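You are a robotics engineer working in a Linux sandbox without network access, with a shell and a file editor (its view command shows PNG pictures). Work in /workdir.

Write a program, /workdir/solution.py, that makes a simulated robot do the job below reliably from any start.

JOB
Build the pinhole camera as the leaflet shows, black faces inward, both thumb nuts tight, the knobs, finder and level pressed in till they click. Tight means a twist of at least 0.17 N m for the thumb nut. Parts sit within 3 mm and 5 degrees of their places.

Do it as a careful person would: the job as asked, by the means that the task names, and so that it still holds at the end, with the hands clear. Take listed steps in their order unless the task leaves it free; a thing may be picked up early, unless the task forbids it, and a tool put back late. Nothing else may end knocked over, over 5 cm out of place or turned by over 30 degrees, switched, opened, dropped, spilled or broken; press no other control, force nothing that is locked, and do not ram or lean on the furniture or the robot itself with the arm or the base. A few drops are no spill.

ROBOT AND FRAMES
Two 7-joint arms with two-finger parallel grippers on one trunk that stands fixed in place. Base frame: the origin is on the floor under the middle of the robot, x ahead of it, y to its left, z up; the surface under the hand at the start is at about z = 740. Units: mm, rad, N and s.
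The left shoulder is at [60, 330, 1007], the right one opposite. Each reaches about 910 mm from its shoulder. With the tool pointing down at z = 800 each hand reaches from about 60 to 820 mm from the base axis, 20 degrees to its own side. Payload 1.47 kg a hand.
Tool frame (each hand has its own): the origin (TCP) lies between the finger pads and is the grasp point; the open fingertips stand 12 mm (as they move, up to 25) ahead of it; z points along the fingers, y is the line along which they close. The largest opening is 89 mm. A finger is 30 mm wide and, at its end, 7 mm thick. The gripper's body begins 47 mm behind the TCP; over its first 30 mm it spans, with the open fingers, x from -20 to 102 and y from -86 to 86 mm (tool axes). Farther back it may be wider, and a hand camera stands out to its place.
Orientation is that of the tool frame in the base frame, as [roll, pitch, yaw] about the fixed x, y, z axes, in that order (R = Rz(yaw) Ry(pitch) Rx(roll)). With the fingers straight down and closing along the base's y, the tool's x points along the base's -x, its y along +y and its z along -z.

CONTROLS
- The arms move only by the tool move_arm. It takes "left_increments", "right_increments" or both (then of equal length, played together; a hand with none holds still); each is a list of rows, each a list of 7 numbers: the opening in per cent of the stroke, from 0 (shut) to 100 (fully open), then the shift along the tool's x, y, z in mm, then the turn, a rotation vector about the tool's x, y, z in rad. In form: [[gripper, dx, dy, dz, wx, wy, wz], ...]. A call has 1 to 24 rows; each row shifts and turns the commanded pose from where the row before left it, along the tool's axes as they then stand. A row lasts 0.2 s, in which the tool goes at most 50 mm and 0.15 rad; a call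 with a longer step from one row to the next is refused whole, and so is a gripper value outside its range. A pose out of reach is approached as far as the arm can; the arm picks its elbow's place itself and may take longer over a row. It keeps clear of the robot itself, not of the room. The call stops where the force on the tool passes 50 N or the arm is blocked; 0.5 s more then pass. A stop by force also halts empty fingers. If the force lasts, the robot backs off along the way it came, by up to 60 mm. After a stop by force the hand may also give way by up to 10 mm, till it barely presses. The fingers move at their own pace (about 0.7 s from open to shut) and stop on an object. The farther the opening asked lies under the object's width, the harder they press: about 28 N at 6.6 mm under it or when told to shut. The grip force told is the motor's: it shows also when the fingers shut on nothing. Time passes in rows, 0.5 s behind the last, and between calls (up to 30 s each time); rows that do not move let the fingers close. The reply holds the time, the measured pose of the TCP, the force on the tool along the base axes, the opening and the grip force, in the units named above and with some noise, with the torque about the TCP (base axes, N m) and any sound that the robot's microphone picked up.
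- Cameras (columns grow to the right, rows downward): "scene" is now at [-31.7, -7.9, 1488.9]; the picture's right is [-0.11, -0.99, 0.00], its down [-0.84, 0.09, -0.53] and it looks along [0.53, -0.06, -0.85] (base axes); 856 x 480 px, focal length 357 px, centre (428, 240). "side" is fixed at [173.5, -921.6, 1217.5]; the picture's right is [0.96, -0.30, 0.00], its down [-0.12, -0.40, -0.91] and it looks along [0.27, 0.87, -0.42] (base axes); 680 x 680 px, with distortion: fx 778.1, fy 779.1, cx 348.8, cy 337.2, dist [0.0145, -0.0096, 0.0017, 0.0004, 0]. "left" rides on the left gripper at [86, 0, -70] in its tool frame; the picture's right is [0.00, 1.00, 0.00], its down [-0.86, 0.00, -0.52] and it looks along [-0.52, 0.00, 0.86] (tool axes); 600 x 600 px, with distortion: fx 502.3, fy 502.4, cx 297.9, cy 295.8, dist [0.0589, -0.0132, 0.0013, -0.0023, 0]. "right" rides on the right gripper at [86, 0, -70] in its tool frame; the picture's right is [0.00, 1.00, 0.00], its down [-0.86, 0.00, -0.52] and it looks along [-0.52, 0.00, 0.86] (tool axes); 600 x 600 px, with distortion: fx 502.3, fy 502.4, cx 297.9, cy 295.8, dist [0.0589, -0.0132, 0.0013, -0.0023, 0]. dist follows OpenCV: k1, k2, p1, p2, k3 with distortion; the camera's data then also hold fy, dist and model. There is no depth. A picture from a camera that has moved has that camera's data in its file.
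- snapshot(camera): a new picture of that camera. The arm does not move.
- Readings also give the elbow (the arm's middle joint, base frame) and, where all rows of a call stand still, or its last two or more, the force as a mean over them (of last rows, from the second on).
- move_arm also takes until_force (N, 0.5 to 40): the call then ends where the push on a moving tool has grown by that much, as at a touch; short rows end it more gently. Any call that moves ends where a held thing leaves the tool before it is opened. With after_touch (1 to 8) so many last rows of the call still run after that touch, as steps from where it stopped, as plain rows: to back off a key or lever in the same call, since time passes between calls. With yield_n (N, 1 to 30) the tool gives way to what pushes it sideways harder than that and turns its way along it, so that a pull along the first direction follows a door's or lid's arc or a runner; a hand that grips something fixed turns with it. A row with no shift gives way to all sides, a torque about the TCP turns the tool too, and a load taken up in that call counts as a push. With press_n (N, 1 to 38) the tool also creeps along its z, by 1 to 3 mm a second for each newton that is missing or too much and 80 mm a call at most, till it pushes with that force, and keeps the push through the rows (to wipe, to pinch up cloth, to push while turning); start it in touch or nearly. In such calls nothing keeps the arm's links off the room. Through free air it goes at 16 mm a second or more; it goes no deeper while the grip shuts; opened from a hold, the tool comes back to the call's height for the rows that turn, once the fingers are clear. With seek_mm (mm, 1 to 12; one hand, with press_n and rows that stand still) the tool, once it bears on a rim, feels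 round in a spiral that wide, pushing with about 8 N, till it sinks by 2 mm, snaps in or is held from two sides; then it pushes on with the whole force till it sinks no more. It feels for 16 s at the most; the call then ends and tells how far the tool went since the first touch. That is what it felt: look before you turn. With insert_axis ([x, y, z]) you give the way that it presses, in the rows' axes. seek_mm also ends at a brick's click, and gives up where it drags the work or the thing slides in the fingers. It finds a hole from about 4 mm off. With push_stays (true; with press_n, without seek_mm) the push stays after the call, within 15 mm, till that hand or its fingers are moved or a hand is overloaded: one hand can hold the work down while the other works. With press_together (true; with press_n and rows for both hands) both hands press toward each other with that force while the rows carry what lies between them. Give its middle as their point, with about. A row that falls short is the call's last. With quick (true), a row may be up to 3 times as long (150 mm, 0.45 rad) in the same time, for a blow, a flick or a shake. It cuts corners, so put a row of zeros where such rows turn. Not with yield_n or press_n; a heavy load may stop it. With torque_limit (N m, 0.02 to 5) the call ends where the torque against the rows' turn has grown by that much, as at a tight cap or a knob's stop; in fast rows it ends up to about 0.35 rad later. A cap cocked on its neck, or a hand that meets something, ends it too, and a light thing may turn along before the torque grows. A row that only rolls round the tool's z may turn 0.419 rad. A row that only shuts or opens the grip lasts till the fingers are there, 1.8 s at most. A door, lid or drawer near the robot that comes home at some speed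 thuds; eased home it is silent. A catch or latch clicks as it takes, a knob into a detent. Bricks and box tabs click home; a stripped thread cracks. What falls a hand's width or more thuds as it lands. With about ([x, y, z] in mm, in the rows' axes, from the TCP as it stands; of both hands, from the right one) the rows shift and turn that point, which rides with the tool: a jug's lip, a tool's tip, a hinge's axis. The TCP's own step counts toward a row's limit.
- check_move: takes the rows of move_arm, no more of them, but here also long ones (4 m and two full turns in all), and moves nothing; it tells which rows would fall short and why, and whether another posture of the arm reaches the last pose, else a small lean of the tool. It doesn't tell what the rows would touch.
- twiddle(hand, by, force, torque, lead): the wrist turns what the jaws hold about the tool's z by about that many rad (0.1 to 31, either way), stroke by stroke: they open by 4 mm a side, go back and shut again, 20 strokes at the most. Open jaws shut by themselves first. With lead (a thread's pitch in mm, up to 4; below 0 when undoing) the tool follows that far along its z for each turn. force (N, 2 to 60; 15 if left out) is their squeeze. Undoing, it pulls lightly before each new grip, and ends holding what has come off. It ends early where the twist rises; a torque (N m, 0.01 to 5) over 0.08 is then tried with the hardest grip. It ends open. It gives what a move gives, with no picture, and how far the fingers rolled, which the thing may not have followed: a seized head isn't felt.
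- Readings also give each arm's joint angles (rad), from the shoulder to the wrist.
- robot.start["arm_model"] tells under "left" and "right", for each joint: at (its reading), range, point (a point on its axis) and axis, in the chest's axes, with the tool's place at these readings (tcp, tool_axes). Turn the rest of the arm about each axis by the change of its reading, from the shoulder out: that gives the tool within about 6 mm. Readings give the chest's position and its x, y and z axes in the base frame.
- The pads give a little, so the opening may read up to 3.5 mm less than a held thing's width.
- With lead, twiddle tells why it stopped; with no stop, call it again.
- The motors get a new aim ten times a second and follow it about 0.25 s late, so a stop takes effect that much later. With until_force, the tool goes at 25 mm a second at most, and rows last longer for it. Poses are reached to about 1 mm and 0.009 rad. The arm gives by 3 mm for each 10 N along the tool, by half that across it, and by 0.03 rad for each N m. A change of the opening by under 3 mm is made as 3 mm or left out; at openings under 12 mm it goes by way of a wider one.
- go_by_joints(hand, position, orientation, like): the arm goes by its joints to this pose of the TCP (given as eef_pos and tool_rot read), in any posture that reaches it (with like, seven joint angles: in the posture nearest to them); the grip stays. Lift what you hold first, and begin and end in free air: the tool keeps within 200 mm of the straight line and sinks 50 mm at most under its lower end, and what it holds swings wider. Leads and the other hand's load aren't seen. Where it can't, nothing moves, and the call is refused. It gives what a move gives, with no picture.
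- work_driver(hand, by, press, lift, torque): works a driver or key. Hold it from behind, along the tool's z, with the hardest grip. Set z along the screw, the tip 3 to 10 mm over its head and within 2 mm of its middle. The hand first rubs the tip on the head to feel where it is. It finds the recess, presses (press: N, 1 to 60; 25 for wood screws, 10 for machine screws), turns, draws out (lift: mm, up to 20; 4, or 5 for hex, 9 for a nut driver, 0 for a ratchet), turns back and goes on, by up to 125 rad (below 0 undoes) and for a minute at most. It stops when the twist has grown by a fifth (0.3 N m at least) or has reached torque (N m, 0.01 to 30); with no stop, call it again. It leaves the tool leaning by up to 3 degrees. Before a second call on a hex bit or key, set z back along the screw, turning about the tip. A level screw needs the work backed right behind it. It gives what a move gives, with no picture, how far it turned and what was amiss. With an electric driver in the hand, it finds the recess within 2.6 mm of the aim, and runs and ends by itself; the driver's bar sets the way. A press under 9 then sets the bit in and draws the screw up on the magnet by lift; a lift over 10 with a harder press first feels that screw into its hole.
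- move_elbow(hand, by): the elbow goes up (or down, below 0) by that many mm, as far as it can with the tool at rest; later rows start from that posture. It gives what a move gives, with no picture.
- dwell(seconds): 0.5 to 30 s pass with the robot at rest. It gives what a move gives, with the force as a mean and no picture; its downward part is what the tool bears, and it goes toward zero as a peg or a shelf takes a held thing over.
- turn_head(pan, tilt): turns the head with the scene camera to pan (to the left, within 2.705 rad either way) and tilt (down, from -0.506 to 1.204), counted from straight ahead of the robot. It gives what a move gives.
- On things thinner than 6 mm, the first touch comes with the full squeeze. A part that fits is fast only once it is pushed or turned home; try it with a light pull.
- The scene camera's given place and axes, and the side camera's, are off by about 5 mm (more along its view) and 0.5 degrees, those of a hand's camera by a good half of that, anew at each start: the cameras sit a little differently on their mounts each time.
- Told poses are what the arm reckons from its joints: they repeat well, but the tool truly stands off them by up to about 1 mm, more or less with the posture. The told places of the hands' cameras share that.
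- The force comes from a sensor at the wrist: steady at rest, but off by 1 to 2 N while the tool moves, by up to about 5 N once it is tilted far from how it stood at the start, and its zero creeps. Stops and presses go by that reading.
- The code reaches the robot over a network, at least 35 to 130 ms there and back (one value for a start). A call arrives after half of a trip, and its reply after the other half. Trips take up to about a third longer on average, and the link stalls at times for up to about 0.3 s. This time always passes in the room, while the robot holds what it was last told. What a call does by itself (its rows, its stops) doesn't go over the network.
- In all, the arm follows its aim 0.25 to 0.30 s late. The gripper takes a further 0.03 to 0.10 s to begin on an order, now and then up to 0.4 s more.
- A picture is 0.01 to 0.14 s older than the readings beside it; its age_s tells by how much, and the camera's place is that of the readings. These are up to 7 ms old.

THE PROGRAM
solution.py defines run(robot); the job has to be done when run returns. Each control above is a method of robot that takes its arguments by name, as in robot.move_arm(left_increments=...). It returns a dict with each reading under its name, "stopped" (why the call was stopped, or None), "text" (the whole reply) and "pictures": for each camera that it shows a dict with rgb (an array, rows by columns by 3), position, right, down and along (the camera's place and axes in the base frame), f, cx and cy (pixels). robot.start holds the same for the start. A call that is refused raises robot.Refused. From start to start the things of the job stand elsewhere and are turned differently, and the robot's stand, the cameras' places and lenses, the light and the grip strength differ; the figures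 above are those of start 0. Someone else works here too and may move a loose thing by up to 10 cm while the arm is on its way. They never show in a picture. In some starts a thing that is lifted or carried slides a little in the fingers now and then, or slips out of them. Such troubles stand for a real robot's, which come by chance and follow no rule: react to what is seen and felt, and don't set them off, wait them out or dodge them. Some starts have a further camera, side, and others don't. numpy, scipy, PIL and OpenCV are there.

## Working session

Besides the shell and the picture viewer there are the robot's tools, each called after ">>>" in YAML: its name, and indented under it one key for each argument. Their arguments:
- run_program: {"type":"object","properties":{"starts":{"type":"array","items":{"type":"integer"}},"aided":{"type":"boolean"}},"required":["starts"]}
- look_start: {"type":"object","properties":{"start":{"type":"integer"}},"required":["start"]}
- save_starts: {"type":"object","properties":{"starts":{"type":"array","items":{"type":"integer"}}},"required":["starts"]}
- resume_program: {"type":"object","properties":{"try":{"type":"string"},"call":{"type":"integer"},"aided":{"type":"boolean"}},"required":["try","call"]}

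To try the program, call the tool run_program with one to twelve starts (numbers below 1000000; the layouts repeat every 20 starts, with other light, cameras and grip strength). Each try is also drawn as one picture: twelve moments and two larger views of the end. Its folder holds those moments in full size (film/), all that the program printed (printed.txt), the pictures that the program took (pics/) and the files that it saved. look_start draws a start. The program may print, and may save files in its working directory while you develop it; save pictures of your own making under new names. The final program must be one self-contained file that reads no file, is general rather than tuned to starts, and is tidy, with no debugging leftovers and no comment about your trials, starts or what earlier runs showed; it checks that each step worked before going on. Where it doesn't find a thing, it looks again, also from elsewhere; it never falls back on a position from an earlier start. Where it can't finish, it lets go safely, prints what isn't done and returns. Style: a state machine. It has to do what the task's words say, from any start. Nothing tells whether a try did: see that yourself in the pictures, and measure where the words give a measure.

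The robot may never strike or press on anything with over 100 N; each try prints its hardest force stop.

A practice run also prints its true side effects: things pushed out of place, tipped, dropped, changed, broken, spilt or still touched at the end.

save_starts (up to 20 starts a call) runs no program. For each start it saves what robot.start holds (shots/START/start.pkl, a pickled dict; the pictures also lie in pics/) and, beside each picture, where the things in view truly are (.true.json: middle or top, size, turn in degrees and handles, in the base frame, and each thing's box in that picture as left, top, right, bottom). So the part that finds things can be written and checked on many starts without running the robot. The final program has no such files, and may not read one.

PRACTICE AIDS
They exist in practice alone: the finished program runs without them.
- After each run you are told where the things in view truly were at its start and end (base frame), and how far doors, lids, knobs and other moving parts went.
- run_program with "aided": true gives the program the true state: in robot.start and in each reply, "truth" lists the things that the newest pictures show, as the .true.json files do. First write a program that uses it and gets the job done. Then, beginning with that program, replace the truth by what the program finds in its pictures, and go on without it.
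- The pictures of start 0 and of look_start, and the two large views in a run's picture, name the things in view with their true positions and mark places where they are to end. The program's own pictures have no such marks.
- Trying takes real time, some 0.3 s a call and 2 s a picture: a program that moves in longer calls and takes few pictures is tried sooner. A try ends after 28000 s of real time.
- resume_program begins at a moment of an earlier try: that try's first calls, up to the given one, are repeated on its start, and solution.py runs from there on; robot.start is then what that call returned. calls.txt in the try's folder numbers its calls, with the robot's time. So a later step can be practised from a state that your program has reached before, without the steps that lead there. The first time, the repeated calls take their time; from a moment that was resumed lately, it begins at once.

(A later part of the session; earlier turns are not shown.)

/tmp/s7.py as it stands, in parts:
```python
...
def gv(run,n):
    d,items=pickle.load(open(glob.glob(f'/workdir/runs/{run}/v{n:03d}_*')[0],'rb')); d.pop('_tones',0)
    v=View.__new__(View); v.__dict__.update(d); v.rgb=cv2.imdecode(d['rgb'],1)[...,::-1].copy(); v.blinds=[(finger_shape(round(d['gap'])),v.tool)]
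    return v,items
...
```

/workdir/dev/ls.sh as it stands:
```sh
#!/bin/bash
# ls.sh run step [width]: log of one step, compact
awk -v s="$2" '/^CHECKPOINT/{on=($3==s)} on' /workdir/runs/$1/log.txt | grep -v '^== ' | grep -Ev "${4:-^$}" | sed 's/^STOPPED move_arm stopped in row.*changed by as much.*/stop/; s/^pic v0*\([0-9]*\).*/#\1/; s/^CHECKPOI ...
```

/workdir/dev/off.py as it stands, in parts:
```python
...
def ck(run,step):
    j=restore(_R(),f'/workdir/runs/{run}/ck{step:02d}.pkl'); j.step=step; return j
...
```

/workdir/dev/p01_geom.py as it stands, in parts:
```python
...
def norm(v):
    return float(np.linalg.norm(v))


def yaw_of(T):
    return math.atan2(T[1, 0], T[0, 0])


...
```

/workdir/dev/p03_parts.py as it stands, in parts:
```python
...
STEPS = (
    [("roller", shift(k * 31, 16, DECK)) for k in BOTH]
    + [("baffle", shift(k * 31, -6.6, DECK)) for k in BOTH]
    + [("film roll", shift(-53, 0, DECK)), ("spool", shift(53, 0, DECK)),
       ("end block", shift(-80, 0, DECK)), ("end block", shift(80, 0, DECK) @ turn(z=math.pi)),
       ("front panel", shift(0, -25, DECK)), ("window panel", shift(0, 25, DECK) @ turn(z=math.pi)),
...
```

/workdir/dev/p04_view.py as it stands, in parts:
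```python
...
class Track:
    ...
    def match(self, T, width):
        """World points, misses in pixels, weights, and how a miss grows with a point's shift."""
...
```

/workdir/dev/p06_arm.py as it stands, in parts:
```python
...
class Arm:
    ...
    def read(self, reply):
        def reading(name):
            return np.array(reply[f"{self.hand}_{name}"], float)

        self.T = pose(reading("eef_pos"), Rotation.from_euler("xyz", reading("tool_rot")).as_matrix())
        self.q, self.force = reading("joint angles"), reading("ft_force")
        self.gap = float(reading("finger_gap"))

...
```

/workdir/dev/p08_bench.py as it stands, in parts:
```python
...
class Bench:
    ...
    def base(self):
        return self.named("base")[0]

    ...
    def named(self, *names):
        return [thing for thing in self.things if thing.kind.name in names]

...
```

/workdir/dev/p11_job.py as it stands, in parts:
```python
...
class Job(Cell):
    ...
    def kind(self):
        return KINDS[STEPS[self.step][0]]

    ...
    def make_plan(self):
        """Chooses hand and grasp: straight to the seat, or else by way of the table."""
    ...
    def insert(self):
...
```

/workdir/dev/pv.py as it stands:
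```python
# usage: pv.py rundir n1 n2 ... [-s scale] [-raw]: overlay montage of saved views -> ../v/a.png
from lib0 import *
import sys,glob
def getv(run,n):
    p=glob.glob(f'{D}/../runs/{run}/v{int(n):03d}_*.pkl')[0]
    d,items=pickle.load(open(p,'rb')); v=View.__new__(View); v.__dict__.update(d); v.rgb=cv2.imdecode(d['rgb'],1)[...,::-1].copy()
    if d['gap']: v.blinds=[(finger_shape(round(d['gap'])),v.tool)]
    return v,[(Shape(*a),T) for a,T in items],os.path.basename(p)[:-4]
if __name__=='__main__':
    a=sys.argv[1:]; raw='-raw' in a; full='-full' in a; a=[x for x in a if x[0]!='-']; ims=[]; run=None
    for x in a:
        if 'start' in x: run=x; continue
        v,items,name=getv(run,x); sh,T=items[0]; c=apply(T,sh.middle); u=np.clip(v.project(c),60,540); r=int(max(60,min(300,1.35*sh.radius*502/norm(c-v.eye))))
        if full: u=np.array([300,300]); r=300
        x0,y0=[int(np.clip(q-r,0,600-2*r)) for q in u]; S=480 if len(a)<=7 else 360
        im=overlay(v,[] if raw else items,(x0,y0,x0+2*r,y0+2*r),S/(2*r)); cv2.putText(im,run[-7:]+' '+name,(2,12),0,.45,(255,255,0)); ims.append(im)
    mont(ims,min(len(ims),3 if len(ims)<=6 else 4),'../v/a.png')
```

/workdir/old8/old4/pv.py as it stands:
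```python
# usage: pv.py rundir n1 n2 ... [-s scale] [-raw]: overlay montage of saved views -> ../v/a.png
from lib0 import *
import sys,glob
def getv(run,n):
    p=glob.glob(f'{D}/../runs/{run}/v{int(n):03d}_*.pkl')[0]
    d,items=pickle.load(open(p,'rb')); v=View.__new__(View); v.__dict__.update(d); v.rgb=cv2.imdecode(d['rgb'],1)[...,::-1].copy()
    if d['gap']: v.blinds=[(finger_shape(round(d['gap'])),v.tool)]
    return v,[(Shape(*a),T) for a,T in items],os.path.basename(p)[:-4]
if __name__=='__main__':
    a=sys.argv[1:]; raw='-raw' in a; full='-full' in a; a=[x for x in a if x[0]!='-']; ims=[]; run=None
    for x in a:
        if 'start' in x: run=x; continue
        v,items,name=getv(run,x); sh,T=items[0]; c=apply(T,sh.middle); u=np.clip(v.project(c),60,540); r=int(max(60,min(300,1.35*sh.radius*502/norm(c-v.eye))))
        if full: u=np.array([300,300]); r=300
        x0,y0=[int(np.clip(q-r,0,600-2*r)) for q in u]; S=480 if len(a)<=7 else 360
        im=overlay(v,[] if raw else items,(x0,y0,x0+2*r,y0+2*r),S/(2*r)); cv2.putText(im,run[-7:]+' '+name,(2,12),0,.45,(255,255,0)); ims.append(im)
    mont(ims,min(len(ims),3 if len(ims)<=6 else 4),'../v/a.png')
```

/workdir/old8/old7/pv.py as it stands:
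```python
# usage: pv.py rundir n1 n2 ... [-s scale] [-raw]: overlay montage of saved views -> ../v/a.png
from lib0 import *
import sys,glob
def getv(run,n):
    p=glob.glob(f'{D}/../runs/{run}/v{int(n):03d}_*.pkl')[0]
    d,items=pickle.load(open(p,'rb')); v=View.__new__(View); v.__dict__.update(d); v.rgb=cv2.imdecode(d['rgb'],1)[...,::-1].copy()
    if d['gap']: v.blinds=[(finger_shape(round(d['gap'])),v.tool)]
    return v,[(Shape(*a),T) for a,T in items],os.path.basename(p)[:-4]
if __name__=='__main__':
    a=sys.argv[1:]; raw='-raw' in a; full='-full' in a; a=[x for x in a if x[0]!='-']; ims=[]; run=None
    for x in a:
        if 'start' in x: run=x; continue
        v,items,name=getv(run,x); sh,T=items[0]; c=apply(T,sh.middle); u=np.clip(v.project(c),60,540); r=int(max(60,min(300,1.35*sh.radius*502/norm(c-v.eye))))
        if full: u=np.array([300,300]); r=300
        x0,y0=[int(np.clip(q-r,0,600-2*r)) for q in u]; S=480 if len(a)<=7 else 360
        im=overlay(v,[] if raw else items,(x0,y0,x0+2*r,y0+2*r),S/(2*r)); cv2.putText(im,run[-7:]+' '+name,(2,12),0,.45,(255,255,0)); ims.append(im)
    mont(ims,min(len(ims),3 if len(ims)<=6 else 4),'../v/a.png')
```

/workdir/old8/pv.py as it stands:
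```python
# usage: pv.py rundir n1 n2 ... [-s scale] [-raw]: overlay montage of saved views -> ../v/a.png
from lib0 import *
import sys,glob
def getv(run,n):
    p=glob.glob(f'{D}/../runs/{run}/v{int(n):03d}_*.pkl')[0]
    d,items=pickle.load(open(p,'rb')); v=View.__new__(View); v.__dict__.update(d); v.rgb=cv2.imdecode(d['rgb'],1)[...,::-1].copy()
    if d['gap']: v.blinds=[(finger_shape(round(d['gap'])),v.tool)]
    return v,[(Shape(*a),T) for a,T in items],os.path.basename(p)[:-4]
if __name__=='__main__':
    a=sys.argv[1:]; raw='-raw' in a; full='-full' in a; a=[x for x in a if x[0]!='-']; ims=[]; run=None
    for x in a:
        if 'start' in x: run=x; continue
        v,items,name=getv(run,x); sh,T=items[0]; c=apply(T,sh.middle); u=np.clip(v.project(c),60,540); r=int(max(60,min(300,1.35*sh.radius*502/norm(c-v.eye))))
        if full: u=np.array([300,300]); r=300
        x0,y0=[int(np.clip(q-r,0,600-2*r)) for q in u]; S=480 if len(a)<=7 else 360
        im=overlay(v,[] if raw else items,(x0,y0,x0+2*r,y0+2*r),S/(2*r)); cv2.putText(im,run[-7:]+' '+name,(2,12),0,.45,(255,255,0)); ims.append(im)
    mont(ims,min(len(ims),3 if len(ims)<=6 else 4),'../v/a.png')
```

View /workdir/v/a.png

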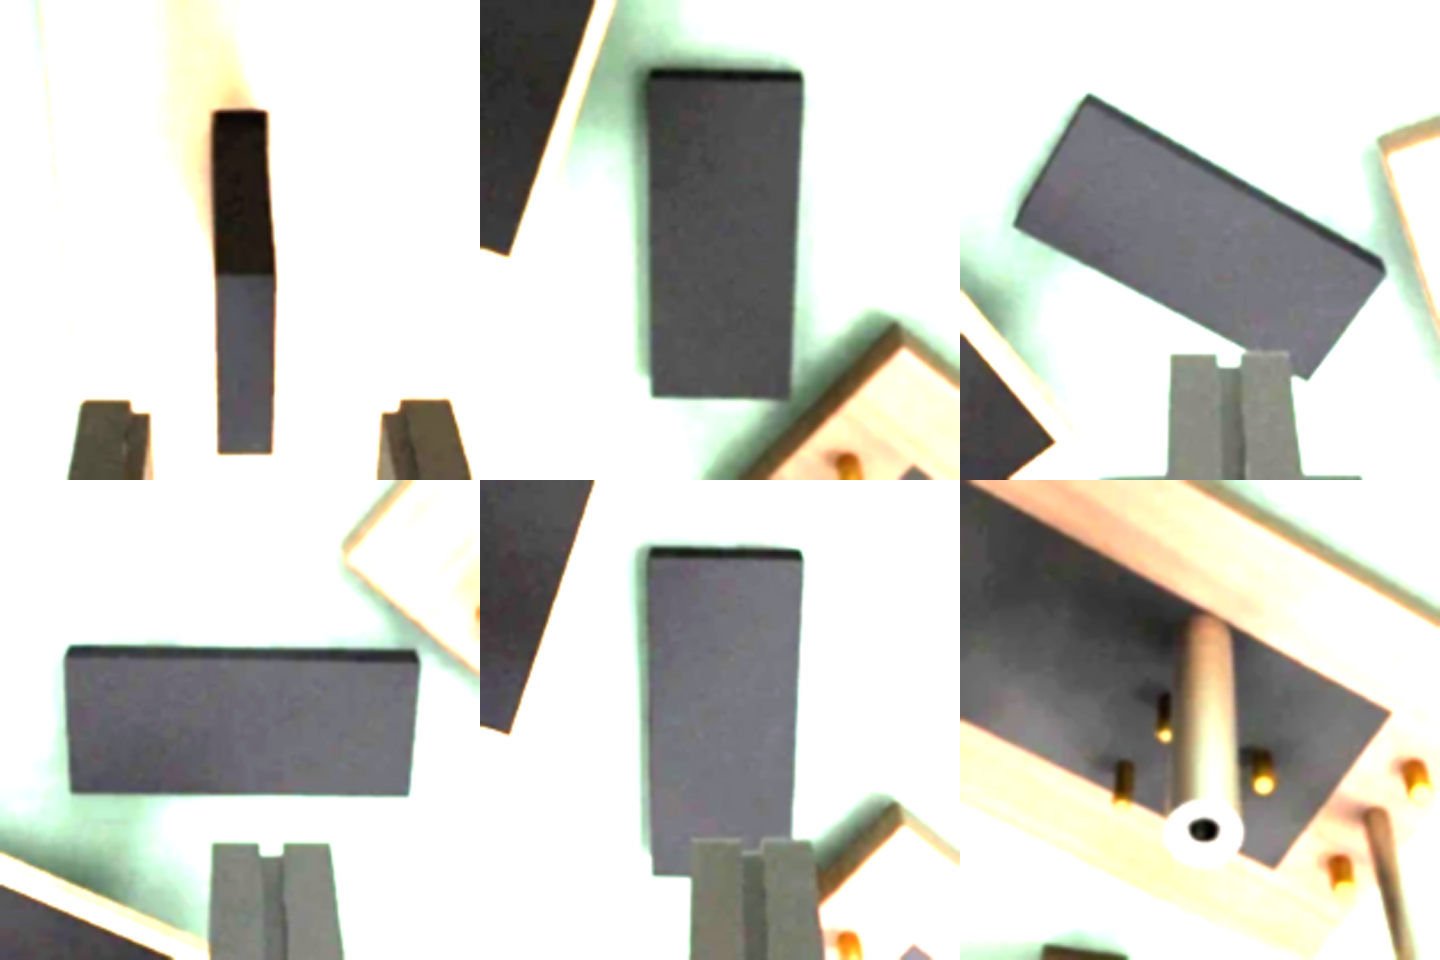

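```bash
cd /workdir/dev; export OMP_NUM_THREADS=1; for s in 2 3; do ./ls.sh 026_start60 $s 110 '^(load|base|host|loose|lead)' | cut -c1-2500; done; grep -i baffle /workdir/runs/026_start60/*.txt | grep -v "^/workdir/runs/026_start60/log" | cut -c1-400 | head; ls /workdir/runs/026_start60/ | grep -v '^v\|^ck'; cat p09_plan.py
```

```text
CK step 2 baffle call 111|plan baffle  left 2.56 tip [0.0 0.0 47.5] tilts 0.00 0.00 gap 24 early 0.00|approach baffle moved [-0.3 0.8 0.0] 0.40 zz 1.00 merit 1.61 0.92 0.69 -1.40|#12|gap 8.00 8 [0.3 0.2 0.1]|STOPPED move_arm stopped in row 6 (left hand): the held thing left the tool; the commanded pose is now the mea|SOUND heard thud|TROUBLE carry the part has slipped out of the fingers|seek baffle [424.1 183.1 796.3] 1.00 1.75 0.90 0.85|#13|inspect baffle moved [-0.0 0.4 -0.0] 179.99 zz 1.00 merit 1.84 0.94 0.90 -1.02|#14|plan baffle  left 2.10 tip [0.0 0.0 47.5] tilts 0.02 0.00 gap 24 early 0.00|approach baffle moved [-0.1 -0.6 0.0] 0.05 zz 1.00 merit 1.87 0.97 0.89 -1.06|#15|gap 8.00 8 [-0.1 0.1 0.0]|#16|#17|aligned [-0.4 0.4] [0.1 -0.0 0.2]|lowered 0.20 [-0.8 0.5] [-0.4 0.8 3.4]|verify [-0.1 -0.3 -0.3] [-0.0 0.0 0.2] 0.89 15.46|#18|
CK step 3 baffle call 152|plan baffle  left 1.93 tip [0.0 0.0 47.5] tilts 0.00 0.00 gap 24 early 0.00|approach baffle moved [-0.5 1.9 0.0] 0.48 zz 1.00 merit 1.70 0.94 0.76 -1.45|#19|gap 8.00 8 [0.1 -0.1 0.1]|#20|#21|aligned [-0.1 -0.4] [-0.1 0.1 0.1]|lowered -0.18 [-0.5 -0.3] [-0.4 0.9 3.0]|verify [0.3 -0.3 -0.3] [0.0 0.1 -0.0] 0.91 16.12|#22|
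calls.txt
film
film.png
log.txt
pics
printed.txt
solution.py
# ---------------------------------------------------------------- planning a pick and a place

BACK_OFF, ROOMY, STEEPEST = 45.0, 5.0, math.radians(62)
GAZE = turn(y=-0.545)


class Grasp:
    """The tool's pose G in a part's frame when the jaws are shut on its width. The grasps of a
    family differ only by a shift."""

    def __init__(self, G, width, cost, family):
        self.G, self.width, self.cost, self.family = G, width, cost, family


def finger_poses(kind, jaw):
    """The tool's poses for a jaw, with their angles: at some depths past each of its aims, and as
    deep as the table allows under a part that lies on it."""
    y, u, up = jaw.frame[:3, 1], jaw.frame[:3, 0], jaw.frame[:3, 2]
    points, radii = hand_balls(round(jaw.width))
    floors = [(-rest[2] * (k, k, 1), kind.shape.lowest(rest)) for rest in kind.rests if abs(rest[2] @ y) < 0.1
              for k in (BOTH if kind.spin != 1 else (1,))]
    for (a, height), angle in grid(jaw.aims, np.radians(range(-165 if kind.spin == 1 else 0, 181, 15))):
        z = math.sin(angle) * u - math.cos(angle) * up
        G = pose(apply(jaw.frame, (a, 0, height)) - tip_at(jaw.width) * z, np.column_stack([cross(y, z), y, z]))
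        deepest = [(far - 1.2 - (apply(G, points) @ down + radii).max()) / (z @ down)
                   for down, far in floors if z @ down > 0.45]
        for depth in [depth for depth in deepest if depth < 21] + [2, 4, 6.5, 9, 12, 16, 21]:
            yield G @ shift(z=depth), angle


def closes(shape, G, width):
    """Whether nothing of a part that is wider than width lies between the fingers."""
    x, y, z = apply(inv(G), shape.points).T
    back = tip_at(width) - z
    return not ((back > 0) & (back < 50) & (np.abs(x) < np.minimum(16, 12 + 0.8 * back))
                & (np.abs(y) > width / 2 + 0.7)).any()


@functools.lru_cache(maxsize=None)
def grasps(kind):
    """The ways to hold a part. A good one covers much of it, near its middle, and goes deep."""
    found, itself = [], Obstacles([(kind.shape, np.eye(4))])
    for jaw in kind.jaws:
        faces = apply(jaw.frame, [(a, 0, z) for u0, u1, z0, z1 in jaw.faces
                                  for a in np.arange(u0 + 0.5, u1) for z in np.arange(z0 + 0.5, z1)])
        points, radii = hand_balls(round(jaw.width + 4))
        reach, tried = tip_at(jaw.width), set()
        for G, angle in finger_poses(kind, jaw):
            cell, local = (angle, *np.round(G[:3, 3] / 1.5)), apply(inv(G), faces)
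            back = reach - local[:, 2]
            held = local[(back > 0.5) & (back < 34) & (np.abs(local[:, 0]) < np.minimum(14, 11 + 0.8 * back))]
            span = math.sqrt(held.var(0).sum()) if len(held) > 8 and cell not in tried else 0.0
            tried.add(cell)
            if span > 1.6 and itself.room(apply(G, points), radii, 1.0) > 0.6 and closes(kind.shape, G, jaw.width):
                lever, deep = norm(cross(kind.shape.middle - G[:3, 3], G[:3, 2])), reach - held[:, 2].min()
                cost = (jaw.cost + 4 / min(span, 6) + 8 / deep + 0.25 * np.clip(11 - deep, 0, 5)
                        + 0.02 * (lever + deep + max(deep - 20, 0)))
                found += [Grasp(G @ turn(z=roll), jaw.width, cost, (jaw.axis, angle, roll)) for roll in (0, math.pi)]
    return found


def tilts(tools):
    return np.arccos(np.clip(-tools[..., 2, 2], -1, 1))


def room_for(poses, gap, obstacles, enough=ROOMY):
    """The least room that the hand has at poses."""
    points, radii = swept(poses, *hand_balls(round(gap)))
    floor = (points[:, 2] - radii).min() - TABLE
    return floor if floor < 0 else min(3 * floor - 1.5, obstacles.room(points, radii, enough))


def backed(tool, *distances):
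    return [tool @ shift(z=-distance) for distance in distances]


class Site:
    """Where a part is taken or let go: its pose, the tool's, the opening, and how much too high."""

    def __init__(self, part, tool, gap, early):
        self.part, self.tool, self.gap, self.early = part, tool, gap, early


def opening(tool, width, obstacles):
    """Ways to come at a part: the opening, no height, and the cost of the tightness."""
    shut = room_for([tool], width, obstacles)
    for spare, cost in ((16, 0.0), (10, 0.4), (6, 1.2)):
        gap = min(max(width + spare, 13), STROKE)
        room = shut if shut < 1 else min(shut, room_for(backed(tool, 0, 12, 26, BACK_OFF), gap, obstacles))
        if room >= 1:
            yield gap, 0.0, cost + 2.5 * (1 / room - 1 / ROOMY)


def letting_go(tool, width, obstacles, fall):
    """Ways to let a part go: the opening, the height over its seat, and their cost."""
    gap = max(width + 6, 13)
    for early in np.linspace(0, fall, 1 + math.ceil(fall / 2)):
        high = raised(tool, early)
        room = room_for([high], width, obstacles)
        if room >= 0.9:
            room = min(room, room_for([raised(high, 12), raised(high, 30)], width, obstacles),
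                       room_for(backed(high, 0, 12, 30), gap, obstacles))
        if room >= 0.9:
            yield gap, early, 0.15 * early + 2 * (1 / room - 1 / ROOMY)
            if room > 2.5:
                return


class Sites:
    """The poses that a part has, or may get if a fall is given, and how the arms can serve them."""

    def __init__(self, poses, solids, fall=None, costs=0.0, steepest=STEEPEST):
        self.poses, self.obstacles, self.fall, self.costs = np.array(poses), Obstacles(solids), fall, costs
        self.steepest, self.strains, self.ways = steepest, {}, {}

    def leaning(self, grasp):
        tools = self.poses @ grasp.G
        askew = np.abs(tools[:, 2, 1])
        fair = (tilts(tools) < self.steepest) & (askew < (0.3 if self.fall is not None or len(self.poses) > 4 else 0.55))
        flat = np.maximum(tilts(tools @ GAZE) - 0.8, 0) * (self.fall is not None)
        return np.where(fair, 2.5 * tilts(tools) ** 2 + 4 * flat ** 2 + 6 * askew + self.costs, np.inf)

    def strain(self, arm, grasp):
        """For each pose, how awkward the arm stands; the same for all grasps of a family."""
        if (arm, grasp.family) not in self.strains:
            self.strains[arm, grasp.family] = costs = self.leaning(grasp)
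            fair = np.flatnonzero(np.isfinite(costs))
            tools = self.poses[fair] @ grasp.G
            Q, strain = arm.chain.solve(np.concatenate([tools, raised(tools, 90)]), arm.q)
            for k, q, cost in zip(fair, Q, strain.reshape(2, -1).max(0)):
                free = np.isfinite(cost) and self.obstacles.room(*arm.chain.forearm(q)) > 10
                costs[k] += cost + 0.1 * abs(q[6] - arm.q[6]) if free else np.inf
        return self.strains[arm, grasp.family]

    def way(self, grasp, k):
        if (grasp, k) not in self.ways:
            tool = self.poses[k] @ grasp.G
            ways = (opening(tool, grasp.width, self.obstacles) if self.fall is None
                    else letting_go(tool, grasp.width, self.obstacles, self.fall))
            self.ways[grasp, k] = min(((cost, Site(self.poses[k], tool, gap, early)) for gap, early, cost in ways),
                                      key=lambda way: way[0], default=(np.inf, None))
        return self.ways[grasp, k]

    def best(self, arm, grasp):
        """The cheapest site for an arm and a grasp, after its cost."""
        strain, best = self.strain(arm, grasp), (np.inf, None)
        for k in np.argsort(strain):
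            if strain[k] >= best[0] - 0.1:
                break
            cost, site = self.way(grasp, k)
            best = (cost + strain[k], site) if cost + strain[k] < best[0] else best
        return best


class Plan:
    def __init__(self, arm, grasp, pick, place, cost):
        self.arm, self.grasp, self.pick, self.place, self.cost, self.then = arm, grasp, pick, place, cost, None
        self.sort = arm, grasp.family, *np.round(pick.tool[:3, 0]), *np.round(place.tool[:3, 0])


def plans(kind, picks, places, arms):
    """Ways to take a part from one of picks to one of places, the cheapest first.

    arms maps each arm to the cost of using it.
    """
    bounds = [(grasp.cost + extra + picks.strain(arm, grasp).min() + places.strain(arm, grasp).min(), arm, grasp)
              for grasp in grasps(kind) if np.isfinite(picks.leaning(grasp).min(initial=np.inf)
                                                       + places.leaning(grasp).min(initial=np.inf))
              for arm, extra in arms.items()]
    waiting = []
    for bound, arm, grasp in sorted(bounds, key=lambda item: item[0]) + [(np.inf, None, None)]:
        waiting.sort(key=lambda plan: plan.cost)
        while waiting and waiting[0].cost < bound + 0.3:
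            yield waiting.pop(0)
        if not np.isfinite(bound):
            return
        first, pick = picks.best(arm, grasp)
        second, place = places.best(arm, grasp) if pick else (np.inf, None)
        if place:
            waiting.append(Plan(arm, grasp, pick, place, grasp.cost + arms[arm] + first + second))


def squared(kind, T):
    """A round part's pose spun about its axis so that its y is level."""
    if kind.spin or abs(T[2, 2]) > 0.995:
        return T
    return T @ turn(z=math.atan2(T[2, 1], T[2, 0]))


def alike(kind, T):
    return [squared(kind, T) @ likeness for likeness in kind.likenesses()]


def free_spots(kind, bench, solids):
    """Three places on the table with room for a part, the handiest first, each with its cost."""
    places = np.array([(x, y, TABLE + 10) for x, y in grid(range(280, 700, 20), range(-460, 461, 20))])
    room = np.min([shape.distance(apply(inv(T), places)) for shape, T in solids]
                  + [margin_in(bench.table, places[:, :2])], 0) - kind.shape.radius
    worth = np.minimum(room, 50) - 0.08 * np.linalg.norm((places[:, :2] - (470, 0)) * (1.5, 0.6), axis=1)
    spots = []
    for k in np.argsort(-worth):
        if len(spots) < 3 and all(norm(places[k] - spot) > 90 for spot, _ in spots):
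            spots.append((places[k], 0.03 * (worth.max() - worth[k])))
    return spots


def rests_from(kind, T):
    """The ways in which a part may be put down: those of its kind, and as it lay at pose T."""
    ups = np.array(alike(kind, T))[:, 2, :3]
    lay = max(kind.rests, key=lambda rest: (ups @ rest[2]).max())
    return [rest for rest in kind.stands if not np.allclose(rest, lay)] + [lay]


def stages(kind, rests, bench, solids):
    """Free places on the table where a part may be put down to be taken anew."""
    obstacles, poses, costs = Obstacles(solids), [], []
    for (spot, cost), rest, yaw in grid(free_spots(kind, bench, solids), rests, np.arange(12) * math.pi / 6):
        spins = (0, math.pi) if kind.spin != 1 and abs(rest[2, 2]) < 0.5 else (0,)
        for R in (rot(yaw * UP) @ rest @ rot(spin * UP) for spin in spins):
            T = pose((*(spot - R @ kind.shape.middle)[:2], TABLE + kind.shape.lowest(R)), R)
            points = apply(T, kind.shape.points[::3])
            if obstacles.room(points, np.zeros(len(points))) > 12:
                poses.append(T)
                costs.append(cost)
    fall = 5.0 if kind.name in ("level", "thumb nut") else 1.0
    return Sites(np.reshape(poses, (-1, 4, 4)), solids, fall, np.array(costs))


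def leading_on(kind, stops, goals, arms, limit=np.inf):
    """Adds to the cost of each of stops that of the way on to goals, which must be under limit."""
    again, onward = Sites(stops.poses, stops.obstacles.solids), np.full(len(stops.poses), np.inf)
    for goal in goals:
        for plan in itertools.islice(plans(kind, again, goal, arms), 150):
            costs = plan.cost - again.best(plan.arm, plan.grasp)[0] + again.strain(plan.arm, plan.grasp)
            for k in np.flatnonzero(costs < np.minimum(onward - 0.5, plan.cost + 3)):
                onward[k] = min(onward[k], costs[k] + again.way(plan.grasp, k)[0])
            if plan.cost > min(limit, onward.min() + 3):
                break
    stops.costs = stops.costs + np.where(onward < limit, onward, np.inf)
    return stops


def servings(kind, sites, arm):
    """The cheaper ways for an arm to serve one of sites: cost, grasp and site, none much like another."""
    ways = {}
    for grasp in sorted(grasps(kind), key=lambda grasp: grasp.cost):
        key = grasp.family, *np.round(apply(grasp.G, (0, 0, tip_at(grasp.width))) / 16)
        if key not in ways and np.isfinite(sites.leaning(grasp).min()):
            cost, site = sites.best(arm, grasp)
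            if site:
                ways[key] = cost + grasp.cost, grasp, site
    return sorted(ways.values(), key=lambda way: way[0])[:40]


def meeting(kind, giver, give, taker, take):
    """A pose in the air for a part in which both arms hold it easily, or None."""
    across = unit(give.G[:3, 2] - take.G[:3, 2] - (give.G - take.G)[:3, 3] / 250)
    other = unit(cross(across, np.eye(3)[np.abs(across).argmin()]))
    frame = pose(kind.shape.middle, np.column_stack([other, across, cross(other, across)]))
    poses = np.array([shift(450, 0, TABLE + 230) @ turn(z=yaw + math.pi * (giver.side > 0)) @ turn(y=pitch) @ inv(frame)
                      for yaw, pitch in grid((0, -0.5, 0.5), np.arange(12) * math.pi / 6)])
    costs = sum(arm.chain.solve(poses @ grasp.G, arm.q)[1] + tilts(poses @ grasp.G) ** 2
                for arm, grasp in ((giver, give), (taker, take)))
    return poses[costs.argmin()] if costs.min() < 8 else None


def handovers(kind, picks, seats, arms):
    """Plans by which one hand takes a part and gives it to the other, which goes on by plan.then."""
    pairs = [(first[0] + second[0], giver, first, taker, second) for giver, taker in itertools.permutations(arms)
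             for first, second in grid(servings(kind, picks, giver), servings(kind, seats, taker))]
    for cost, giver, (_, give, pick), taker, (_, take, seat) in sorted(pairs, key=lambda pair: pair[0])[:1500]:
        hand = Obstacles([(hand_shape(round(give.width + 12)), give.G)])
        if hand.room(*swept(backed(take.G, 0, BACK_OFF), *hand_balls(round(take.width + 16)))) > 12:
            part = meeting(kind, giver, give, taker, take)
            if part is not None:
                plan = Plan(giver, give, pick, Site(part, part @ give.G, give.width + 12, 0.0), cost)
                plan.then = Plan(taker, take, Site(part, part @ take.G, take.width + 16, 0.0), seat, cost)
                yield plan
```

```bash
cd /workdir/dev; export OMP_NUM_THREADS=1; cat off.py; cat > /tmp/e2.py <<'E'
import sys; sys.path.insert(0,'/tmp')
from s7 import *
j=ck('037_start76',2); j.within_reach=lambda p:True; b=j.bench
for t in b.things: print(t.kind.name, np.round(t.middle), round(yaw_of(t.T)*57.3), t.slotted)
v,items=gv('037_start76',15); T=items[0][1]
th=min(b.named('baffle'),key=lambda t:norm(t.T[:3,3]-(b.base.T@STEPS[2][1])[:3,3])); th.T=T; th.slotted=False; j.thing=th
for drop in (False,True):
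    if drop: b.things.remove(b.named('front panel')[0])
    if th not in b.things: b.things.append(th)
    t=time.time()
    try: j.make_plan(); print('place',j.plan.place.part[:3,3],j.plan.place.part[2,:3])
    except Trouble as e: print('TROUBLE',e)
    print(time.time()-t)
E
python /tmp/e2.py; python pv.py 037_start76 14 16 -full -raw
```

```text
# offline access to a checkpoint:  from off import *; job=ck('013_start3',2)
import os,sys
QUIET="-q" in sys.argv; sys.argv=[a for a in sys.argv if a!="-q"]; os.chdir('/tmp'); sys.path.insert(0,'/workdir/dev')
os.system('python /workdir/dev/build.py >/dev/null') if '-b' in sys.argv else None
exec(compile(open('/workdir/solution.py').read(),'/workdir/solution.py','exec'))
np.set_printoptions(precision=2,suppress=True,linewidth=160)
def note(*a): QUIET or print(*map(_f,a))
class _R:
    start=None; Refused=KeyError
    def check_move(self,**k): return {}
def ck(run,step):
    j=restore(_R(),f'/workdir/runs/{run}/ck{step:02d}.pkl'); j.step=step; return j
def checkpoint(j): pass
base [ 528. -120.  790.] -100 False
leaflet [ 829. -100.  872.] -92 False
prop [ 872. -102.  820.] -92 False
tray [ 555. -375.  758.] -90 False
top plate [ 622. -375.  772.] -90 True
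rack [515. 234. 760.] -97 False
baffle [452. 337. 778.] -7 True
baffle [442. 258. 778.] -7 True
spool [429. 149. 794.] -97 True
window panel [600. 274. 779.] -97 True
pinhole plate [508. 139. 778.] -97 True
shutter [583. 130. 792.] -97 True
front panel [630.  45. 775.] -179 False
end block [734. 171. 775.] -78 False
end block [855. 347. 773.] 12 False
film roll [471.  28. 773.] 6 False
finder [ 700. -133.  754.] -107 False
level [ 812. -325.  749.] -101 False
thumb nut [ 350. -169.  747.] -20 False
thumb nut [ 403. -300.  747.] -2 False
knob [ 332. -384.  752.] 77 False
knob [ 508. -546.  755.] 8 False
TROUBLE no way to take the baffle
10.897329568862915
plan baffle STAGE right 17.03 tip [2.8 0.0 34.2] tilts 0.10 0.00 gap 45 early 1.00
place [660.    34.25 743.95] [-1.  0.  0.]
5.983694076538086
```

View /workdir/v/a.png

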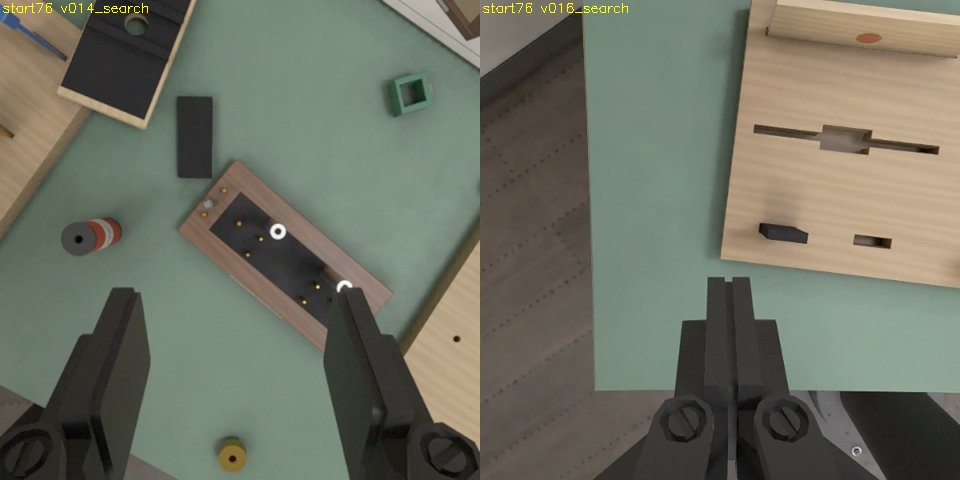

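```bash
cd /workdir/runs; python - <<'E'
import glob,re
for f in sorted(glob.glob('03[3-7]_*/log.txt')):
    L=open(f).read().split('\n')
    for i,l in enumerate(L):
        m=re.match(r'told apart \((\S+) (\S+)\) (\S+) (\S+)',l)
        if m:
            a,b,s,v=map(float,m.groups()); lead=b-a+100*s+v/25
            if abs(lead)<7 and 'baffle' not in L[i+1]: print(f[:11],round(lead,1),L[i+1][:90])
E
cat /workdir/dev/p06_arm.py | sed -n 95,249p
```

```text
036_start66 -6.2 inspect front panel moved [-0.2 -0.8 0.3] 0.34 zz -0.00 merit 1.40 0.82 0.58 -1.04
036_start67 -0.4 inspect thumb nut NOT FOUND [3.8 4.7 5.5] 135.47 zz 0.00 merit -0.94 -1.00 0.06 -1.00
036_start67 4.3 inspect thumb nut NOT FOUND [2.1 6.2 5.5] 90.18 zz -0.00 merit -0.97 -1.00 0.03 -0.99
036_start73 5.0 inspect front panel moved [-0.3 -0.0 0.1] 0.17 zz 0.00 merit 1.50 0.84 0.66 -0.99
036_start75 -0.6 inspect pinhole plate NOT FOUND [-5.7 -0.9 -0.0] 0.94 zz 0.00 merit 0.81 0.20 0.63 -0.38
037_start77 0.0 inspect end block moved [0.1 0.0 0.0] 0.07 zz -0.00 merit 1.85 0.96 0.88 -0.89
037_start77 0.0 inspect end block moved [1.7 -1.8 0.0] 0.24 zz 0.00 merit 1.93 0.98 0.95 -0.94
037_start77 3.2 inspect knob NOT FOUND [-18.5 3.8 2.9] 149.46 zz -0.00 merit -1.00 -1.00 0.00 -1.00
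037_start83 0.0 inspect window panel moved [-1.6 0.3 0.0] 179.99 zz 1.00 merit 1.98 1.00 0.99 -0.96
037_start83 -3.1 inspect knob NOT FOUND [-8.7 3.7 0.0] 100.28 zz -0.00 merit -0.94 -0.94 0.00 -0.94
037_start90 4.5 inspect thumb nut NOT FOUND [-10.1 -6.1 5.4] 90.68 zz 0.00 merit -0.80 -0.98 0.18 -1.00
037_start90 -4.0 inspect thumb nut NOT FOUND [-9.9 -11.1 5.4] 178.84 zz 0.00 merit -0.86 -0.97 0.12 -0.99
037_start95 -1.8 inspect thumb nut moved [-0.1 0.1 -0.0] 0.33 zz -0.00 merit 1.18 0.61 0.57 -1.01
        Q = np.tile(seed, (len(goals), 1))
        for _ in range(24):
            T, points, axes = self.forward(Q)
            z = T[:, :3, 2]
            miss = np.hstack([(goals[:, :3, 3] - T[:, :3, 3]) / 300, goals[:, :3, 2] - z])
            ease = np.clip(self.room(Q) / 0.3, 0.15, 1)
            J = ease[..., None] * np.concatenate([cross(axes, T[:, None, :3, 3] - points) / 300,
                                                  cross(axes, z[:, None])], 2)
            step = ease * (J @ np.linalg.solve(J.transpose(0, 2, 1) @ J + 5e-4 * np.eye(6),
                                               miss[..., None]))[..., 0]
            step /= np.maximum(np.abs(step).max(1, keepdims=True) / 0.25, 1)
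            Q = np.clip(Q + step, self.limits[:, 0] + 0.03, self.limits[:, 1] - 0.03)
        T, _, axes = self.forward(Q)
        x, goal_x = T[:, :3, 0], goals[:, :3, 0]
        Q[:, 6] = wrap(Q[:, 6] + np.arctan2((cross(x, goal_x) * axes[:, 6]).sum(1), (x * goal_x).sum(1)))
        room = self.room(Q)
        elbow = np.linalg.norm(points[:, 5] - points[:, 0], axis=1)
        across = np.linalg.norm(points[:, 5] - points[:, 0] * (1, -1, 1), axis=1)
        strain = (6 * np.maximum(0.5 - room[:, 6], 0) + 6 * np.maximum(0.45 - Q[:, 5], 0)
                  + 0.05 * np.maximum(elbow - 615, 0) + 2 * np.maximum(np.abs(Q[:, 4]) - 1.3, 0)
                  + 0.05 * np.maximum(330 - across, 0))
        reached = (np.abs(miss).max(1) < 2e-3) & (room[:, 6] > 0.08)
        return Q, np.where(reached, strain, np.inf)

    def forearm(self, q):
        """Balls along the wrist and the forearm."""
        points = self.forward(q[None])[1][0]
        share = np.linspace(0, 0.8, 5)[:, None]
        return points[5] + share * (points[3] - points[5]), np.full(5, 58.0)


class Arm:
    """One arm with its hand and camera.

    T is the measured pose and aim the commanded one. mount is the camera's pose in the tool frame;
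    load is the shape in the fingers, load_width wide, with its pose in that frame.
    """

    def __init__(self, rig, hand):
        start = rig.robot.start
        self.rig, self.hand, self.side = rig, hand, 1 if hand == "left" else -1
        chest = pose(start["chest position"], np.array(start["chest axes"]).T)
        self.chain = Chain(start["arm_model"][hand], chest)
        self.read(start)
        self.aim, self.grip, self.parked, self.stopped = self.T, 100.0, False, None
        self.load, self.load_width, self.way_back = None, 0.0, []
        self.mount = inv(self.T) @ View(start["pictures"][hand]).T

    def read(self, reply):
        def reading(name):
            return np.array(reply[f"{self.hand}_{name}"], float)

        self.T = pose(reading("eef_pos"), Rotation.from_euler("xyz", reading("tool_rot")).as_matrix())
        self.q, self.force = reading("joint angles"), reading("ft_force")
        self.gap = float(reading("finger_gap"))

    def rows(self, path, stride, swing):
        rows, here = [], self.aim
        for goal in path:
            far, angle = apart(here, goal)
            for T in between(here, goal, math.ceil(max(far / stride, angle / swing) - 1e-4)):
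                step, here = inv(here) @ T, T
                rows.append([self.grip, *step[:3, 3].tolist(), *rotvec(step).tolist()])
        return rows

    def call(self, name, **arguments):
        """Runs a control that leaves the commanded pose about where the tool ends."""
        reply, self.parked = self.rig.call(name, **arguments), False
        self.stopped = reply["stopped"]
        turned = apart(self.aim, self.T)[1] > 0.015
        self.aim = self.T if turned else pose(self.T[:3, 3], self.aim[:3, :3])
        if self.load and self.gap < self.load_width - 1.6:
            self.load = None
            raise Trouble("the part has slipped out of the fingers")
        return reply

    def play(self, rows, **options):
        return self.call("move_arm", **{self.hand + "_increments": rows}, **options)

    def follow(self, path, stride=46.0, swing=0.145, rest=0, **options):
        """Moves through the poses of path; tells whether it came to the end unstopped."""
        still = [[self.grip] + [0.0] * 6]
        rows = self.rows(path, stride, swing) + still * rest or still
        calls = math.ceil(len(rows) / 24)
        for part in np.array_split(np.array(rows), calls):
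            if self.play(part.tolist(), **options)["stopped"]:
                return False
        far, angle = apart(path[-1], self.T)
        if far < 2.5 and angle < 0.02:
            self.aim = path[-1]
        return far < 6 and angle < 0.05

    def reaches(self, path):
        """Asks the robot whether the arm can follow a path from where it is."""
        rows = self.rows(path, 1e3, 2.0) or [[self.grip] + [0.0] * 6]
        try:
            reply = self.rig.robot.check_move(**{self.hand + "_increments": rows})
        except self.rig.robot.Refused:
            return False
        return not any("fall short" in key for key in reply)

    def settle(self, goal, point=(0, 0, 0), within=0.55):
        """Brings the tool to goal, most exactly at a point that is given in the tool frame."""
        force = self.force
        for _ in range(4):
            miss = apply(goal, point) - apply(self.T, point)
            swing = rotvec(goal[:3, :3] @ self.T[:3, :3].T)
            swing = np.where(np.abs(swing) > 0.0058, swing, 0)
            if np.abs(miss).max() < within and not swing.any() or norm(self.force - force) > 6:
                return
            R = rot(swing)
            miss -= (R - np.eye(3)) @ self.T[:3, :3] @ point
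            aim = pose(self.aim[:3, 3] + np.round(miss), R @ self.aim[:3, :3])
            self.follow([aim], stride=10, swing=0.05, rest=1)

    def set_gap(self, gap):
        aim, self.grip = self.aim, min(100.0, max(0.0, 100 * gap / STROKE))
        self.play([[self.grip] + [0.0] * 6])
        self.aim = aim

    def viewpoint(self, target, far, heading, lean=0.0):
        """The tool's pose for the camera to see target. The camera stands out from the hand toward
        heading; with no lean it looks straight down, and with a lean it looks back at the hand's side."""
        camera = pose(target) @ turn(z=heading - QUARTER) @ turn(x=math.pi - lean) @ shift(z=-far)
        return camera @ inv(self.mount)

    def look(self):
        view = View(self.rig.robot.snapshot(camera=self.hand)["pictures"][self.hand])
        view.T, view.tool = self.T @ self.mount, self.T
        view.blinds = [(finger_shape(round(self.gap)), view.tool)]
        return view

    def balls(self):
        """The hand, as it is about to be opened, and its load as balls in the tool frame."""
        points, radii = hand_balls(round(max(self.gap, self.grip * STROKE / 100)))
        few = (radii > 0) | (np.arange(len(radii)) % 3 == 0)
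        held = apply(self.load[1], self.load[0].points[::4]) if self.load else np.zeros((0, 3))
        return np.vstack([points[few], held]), np.concatenate([radii[few], np.zeros(len(held))])


class Rig:
    """The robot, with the newest readings of both arms and whether a click has been heard."""

    def __init__(self, robot):
        self.robot, self.clicked = robot, False
        self.arms = [Arm(self, hand) for hand in HANDS]

    def call(self, name, **arguments):
        reply = getattr(self.robot, name)(**arguments)
        for arm in self.arms:
            arm.read(reply)
        self.clicked |= any(sound in str(reply.get("heard")) for sound in ("snap", "click"))
        return reply
```

```bash
cd /workdir/runs; grep -H "^TROUBLE" 03[67]_*/log.txt | sed 's/\/log.txt:TROUBLE//' | cut -c1-90 | sort | uniq -c | awk '{$1=$1};1' | tr '\n' '|' | cut -c1-6000
```

```text
1 036_start64 unjam the knob sticks 15.1 mm over its seat|1 036_start65 approach the shutter isn't seen before the fingers|2 036_start65 grip the fingers met something|1 036_start65 grip the part has slipped out of the fingers|5 036_start65 inspect the shutter isn't where it was seen|2 036_start65 search no shutter is found|1 036_start65 unjam the spool sticks 10.0 mm over its seat|1 036_start65 unjam the spool sticks 8.6 mm over its seat|1 036_start65 unjam the spool sticks 9.8 mm over its seat|9 036_start66 make_plan no way to take the knob|1 036_start67 grip the grip missed|1 036_start67 inspect the thumb nut isn't where it was seen|1 036_start69 approach the finder isn't seen before the fingers|1 036_start69 inspect the finder isn't where it was seen|9 036_start70 make_plan no way to take the front panel|1 036_start73 grip the grip missed|1 036_start73 inspect the front panel isn't where it was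 seen|1 036_start75 approach the pinhole plate isn't seen before the fingers|1 036_start75 grip the part has slipped out of the fingers|7 036_start75 inspect the pinhole plate isn't where it was seen|2 037_start76 carry the part has slipped out of the fingers|2 037_start76 grip the fingers met something|2 037_start76 inspect the baffle isn't where it was seen|4 037_start76 make_plan no way to take the baffle|1 037_start77 grip the fingers met something|1 037_start77 grip the part has slipped out of the fingers|1 037_start77 inspect the knob isn't where it was seen|1 037_start79 carry the part has slipped out of the fingers|1 037_start79 grip the part has slipped out of the fingers|1 037_start81 unjam the end block sticks 9.2 mm over its seat|2 037_start82 carry the part has slipped out of the fingers|1 037_start83 approach the knob isn't seen before the fingers|1 037_start83 grip the fingers met something|1 037_start83 inspect the knob isn't where it was seen|1 037_start85 approach the thumb nut isn't seen before the fingers|1 037_start85 carry the part has slipped out of the fingers|1 037_start85 inspect the thumb nut isn't where it was seen|1 037_start90 approach the thumb nut isn't seen before the fingers|1 037_start90 carry the part has slipped out of the fingers|1 037_start90 inspect the thumb nut isn't where it was seen|1 037_start95 carry the part has slipped out of the fingers|1 037_start95 grip the part has slipped out of the fingers|
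```

```bash
cd /workdir/dev; rm -rf old9; mkdir old9; cp p*.py old9/; cat dbg.py; cat ed.py
```

```text
# ---- development only
import pickle, time, os, traceback, re
_LOG=open('log.txt','a'); _N=[0,0,0.0]; _T0=time.time()
def _f(a):
    if isinstance(a,(float,np.floating)): return f'{a:.2f}'
    if isinstance(a,np.ndarray): return '['+' '.join(f'{x:.1f}' for x in a.ravel())+']'
    if isinstance(a,(list,tuple)): return '('+' '.join(map(_f,a))+')'
    return str(a)
def note(*a):
    if isinstance(a[0],str) and a[0]=='==': a=a+(f'call {_N[0]} t {_N[2]:.0f} real {time.time()-_T0:.0f}',)
    print(*map(_f,a),file=_LOG,flush=True)
def show(tag,view,items,thing=None):
    if thing is not None:
        ok=items; f=ok or _JOB[0].bench.doubt; items=[(f.kind.shape,f.T)]
        note(tag,thing.kind.name,'moved' if ok else 'NOT FOUND',f.middle-thing.middle,apart(f.T,thing.T)[1]*57.3,'zz',f.T[2,2],'merit',f.merit,f.purity,f.support,f.halo)
    _N[1]+=1
    d=dict({k:v for k,v in view.__dict__.items() if k not in('tones','ridges')},blinds=[],rgb=cv2.imencode('.webp',view.rgb[...,::-1],[cv2.IMWRITE_WEBP_QUALITY,95])[1])
    d['gap']=view.blinds[0][0].boxes[3,1,1]*2-17 if view.blinds else 0
    pickle.dump((d,[((sh.solids,sh.discs,sh.lines,sh.step),T) for sh,T in items]),open(f'v{_N[1]:03d}_{tag}.pkl','wb'))
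    note('pic',f'v{_N[1]:03d}_{tag}')
class _Proxy:
    def __init__(self,r): self.r=r; self.start=r.start; self.Refused=r.Refused
    def __getattr__(self,name):
        f=getattr(self.r,name)
        def g(**k):
            _N[0]+=1
            r=f(**k)
            if 'time' in r: _N[2]=r['time']
            if r.get('stopped'): note('STOPPED',name,r['stopped'])
            for key in r:
                if 'sound' in key or 'hear' in key: note('SOUND',key,r[key])
            x={k:r[k] for k in r if not re.search("eef_pos|tool_rot|ft_force|mean force|moment|finger_gap|gripper_force|joint|elbow|chest|head pan|^time|^text|^pictures|^stopped|heard|truth",k)}
            if x and name not in("snapshot","check_move") and (name!="move_arm" or "seek_mm" in k or "torque_limit" in k): note("TEXT",x)
            return r
        return g
VERBOSE=True
def checkpoint(job):
    if _N[0]==0 and RESUME: return
    b=job.bench; _JOB[0]=job
    d=dict(things=[(t.kind.name,t.T,t.slotted) for t in b.things],clutter=[(sh.hi[0],T) for sh,T in b.clutter],table=b.table,built=b.built,slack=job.slack,
        arms=[{k:v for k,v in a.__dict__.items() if k not in('rig','chain','load')} for a in job.arms],start=_START)
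    pickle.dump(d,open(f'ck{job.step:02d}.pkl','wb')); note('CHECKPOINT step',job.step,STEPS[job.step][0],'call',_N[0])
def restore(robot,path):
    d=pickle.load(open(path,'rb')); now=robot.start; robot.start=d['start']; job=Job(robot); b=job.bench
    _START.update(d['start'])
    for n,T,s in d['things']: b.things.append(Thing(KINDS.get(n,PROP),T)); b.things[-1].slotted=s
    b.clutter=[(Shape([cyl(2*r,(0,100),'print')],step=30),T) for r,T in d['clutter']]; b.table=d['table']; [b.build(s) for s in d['built']]; job.surveyed=True; job.slack=d.get('slack',[]); _JOB[0]=job
    for a,x in zip(job.arms,d['arms']): a.__dict__.update(x)
    return job
_START={}; _JOB=[None]
RESUME=None
FORCE=lambda job: False
def run(robot):
    robot=_Proxy(robot)
    try:
        if RESUME:
            job=restore(robot,RESUME); job.run(job.choose)
        else:
            _START.update({k:robot.start[k] for k in robot.start.keys() if k not in('pictures','truth')})
            _START['pictures']={h:{k:(np.zeros((2,2,3),np.uint8) if k=='rgb' else robot.start['pictures'][h][k]) for k in robot.start['pictures'][h].keys()} for h in HANDS}
            _JOB[0]=job=Job(robot); job.run(job.survey)
    except Exception:
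        note('CRASH',traceback.format_exc()); print('CRASH')
def sub(f,a,b,n=1):
    s=open(f).read(); assert s.count(a)>=1,(f,a); open(f,'w').write(s.replace(a,b) if n==0 else s.replace(a,b,n))
```

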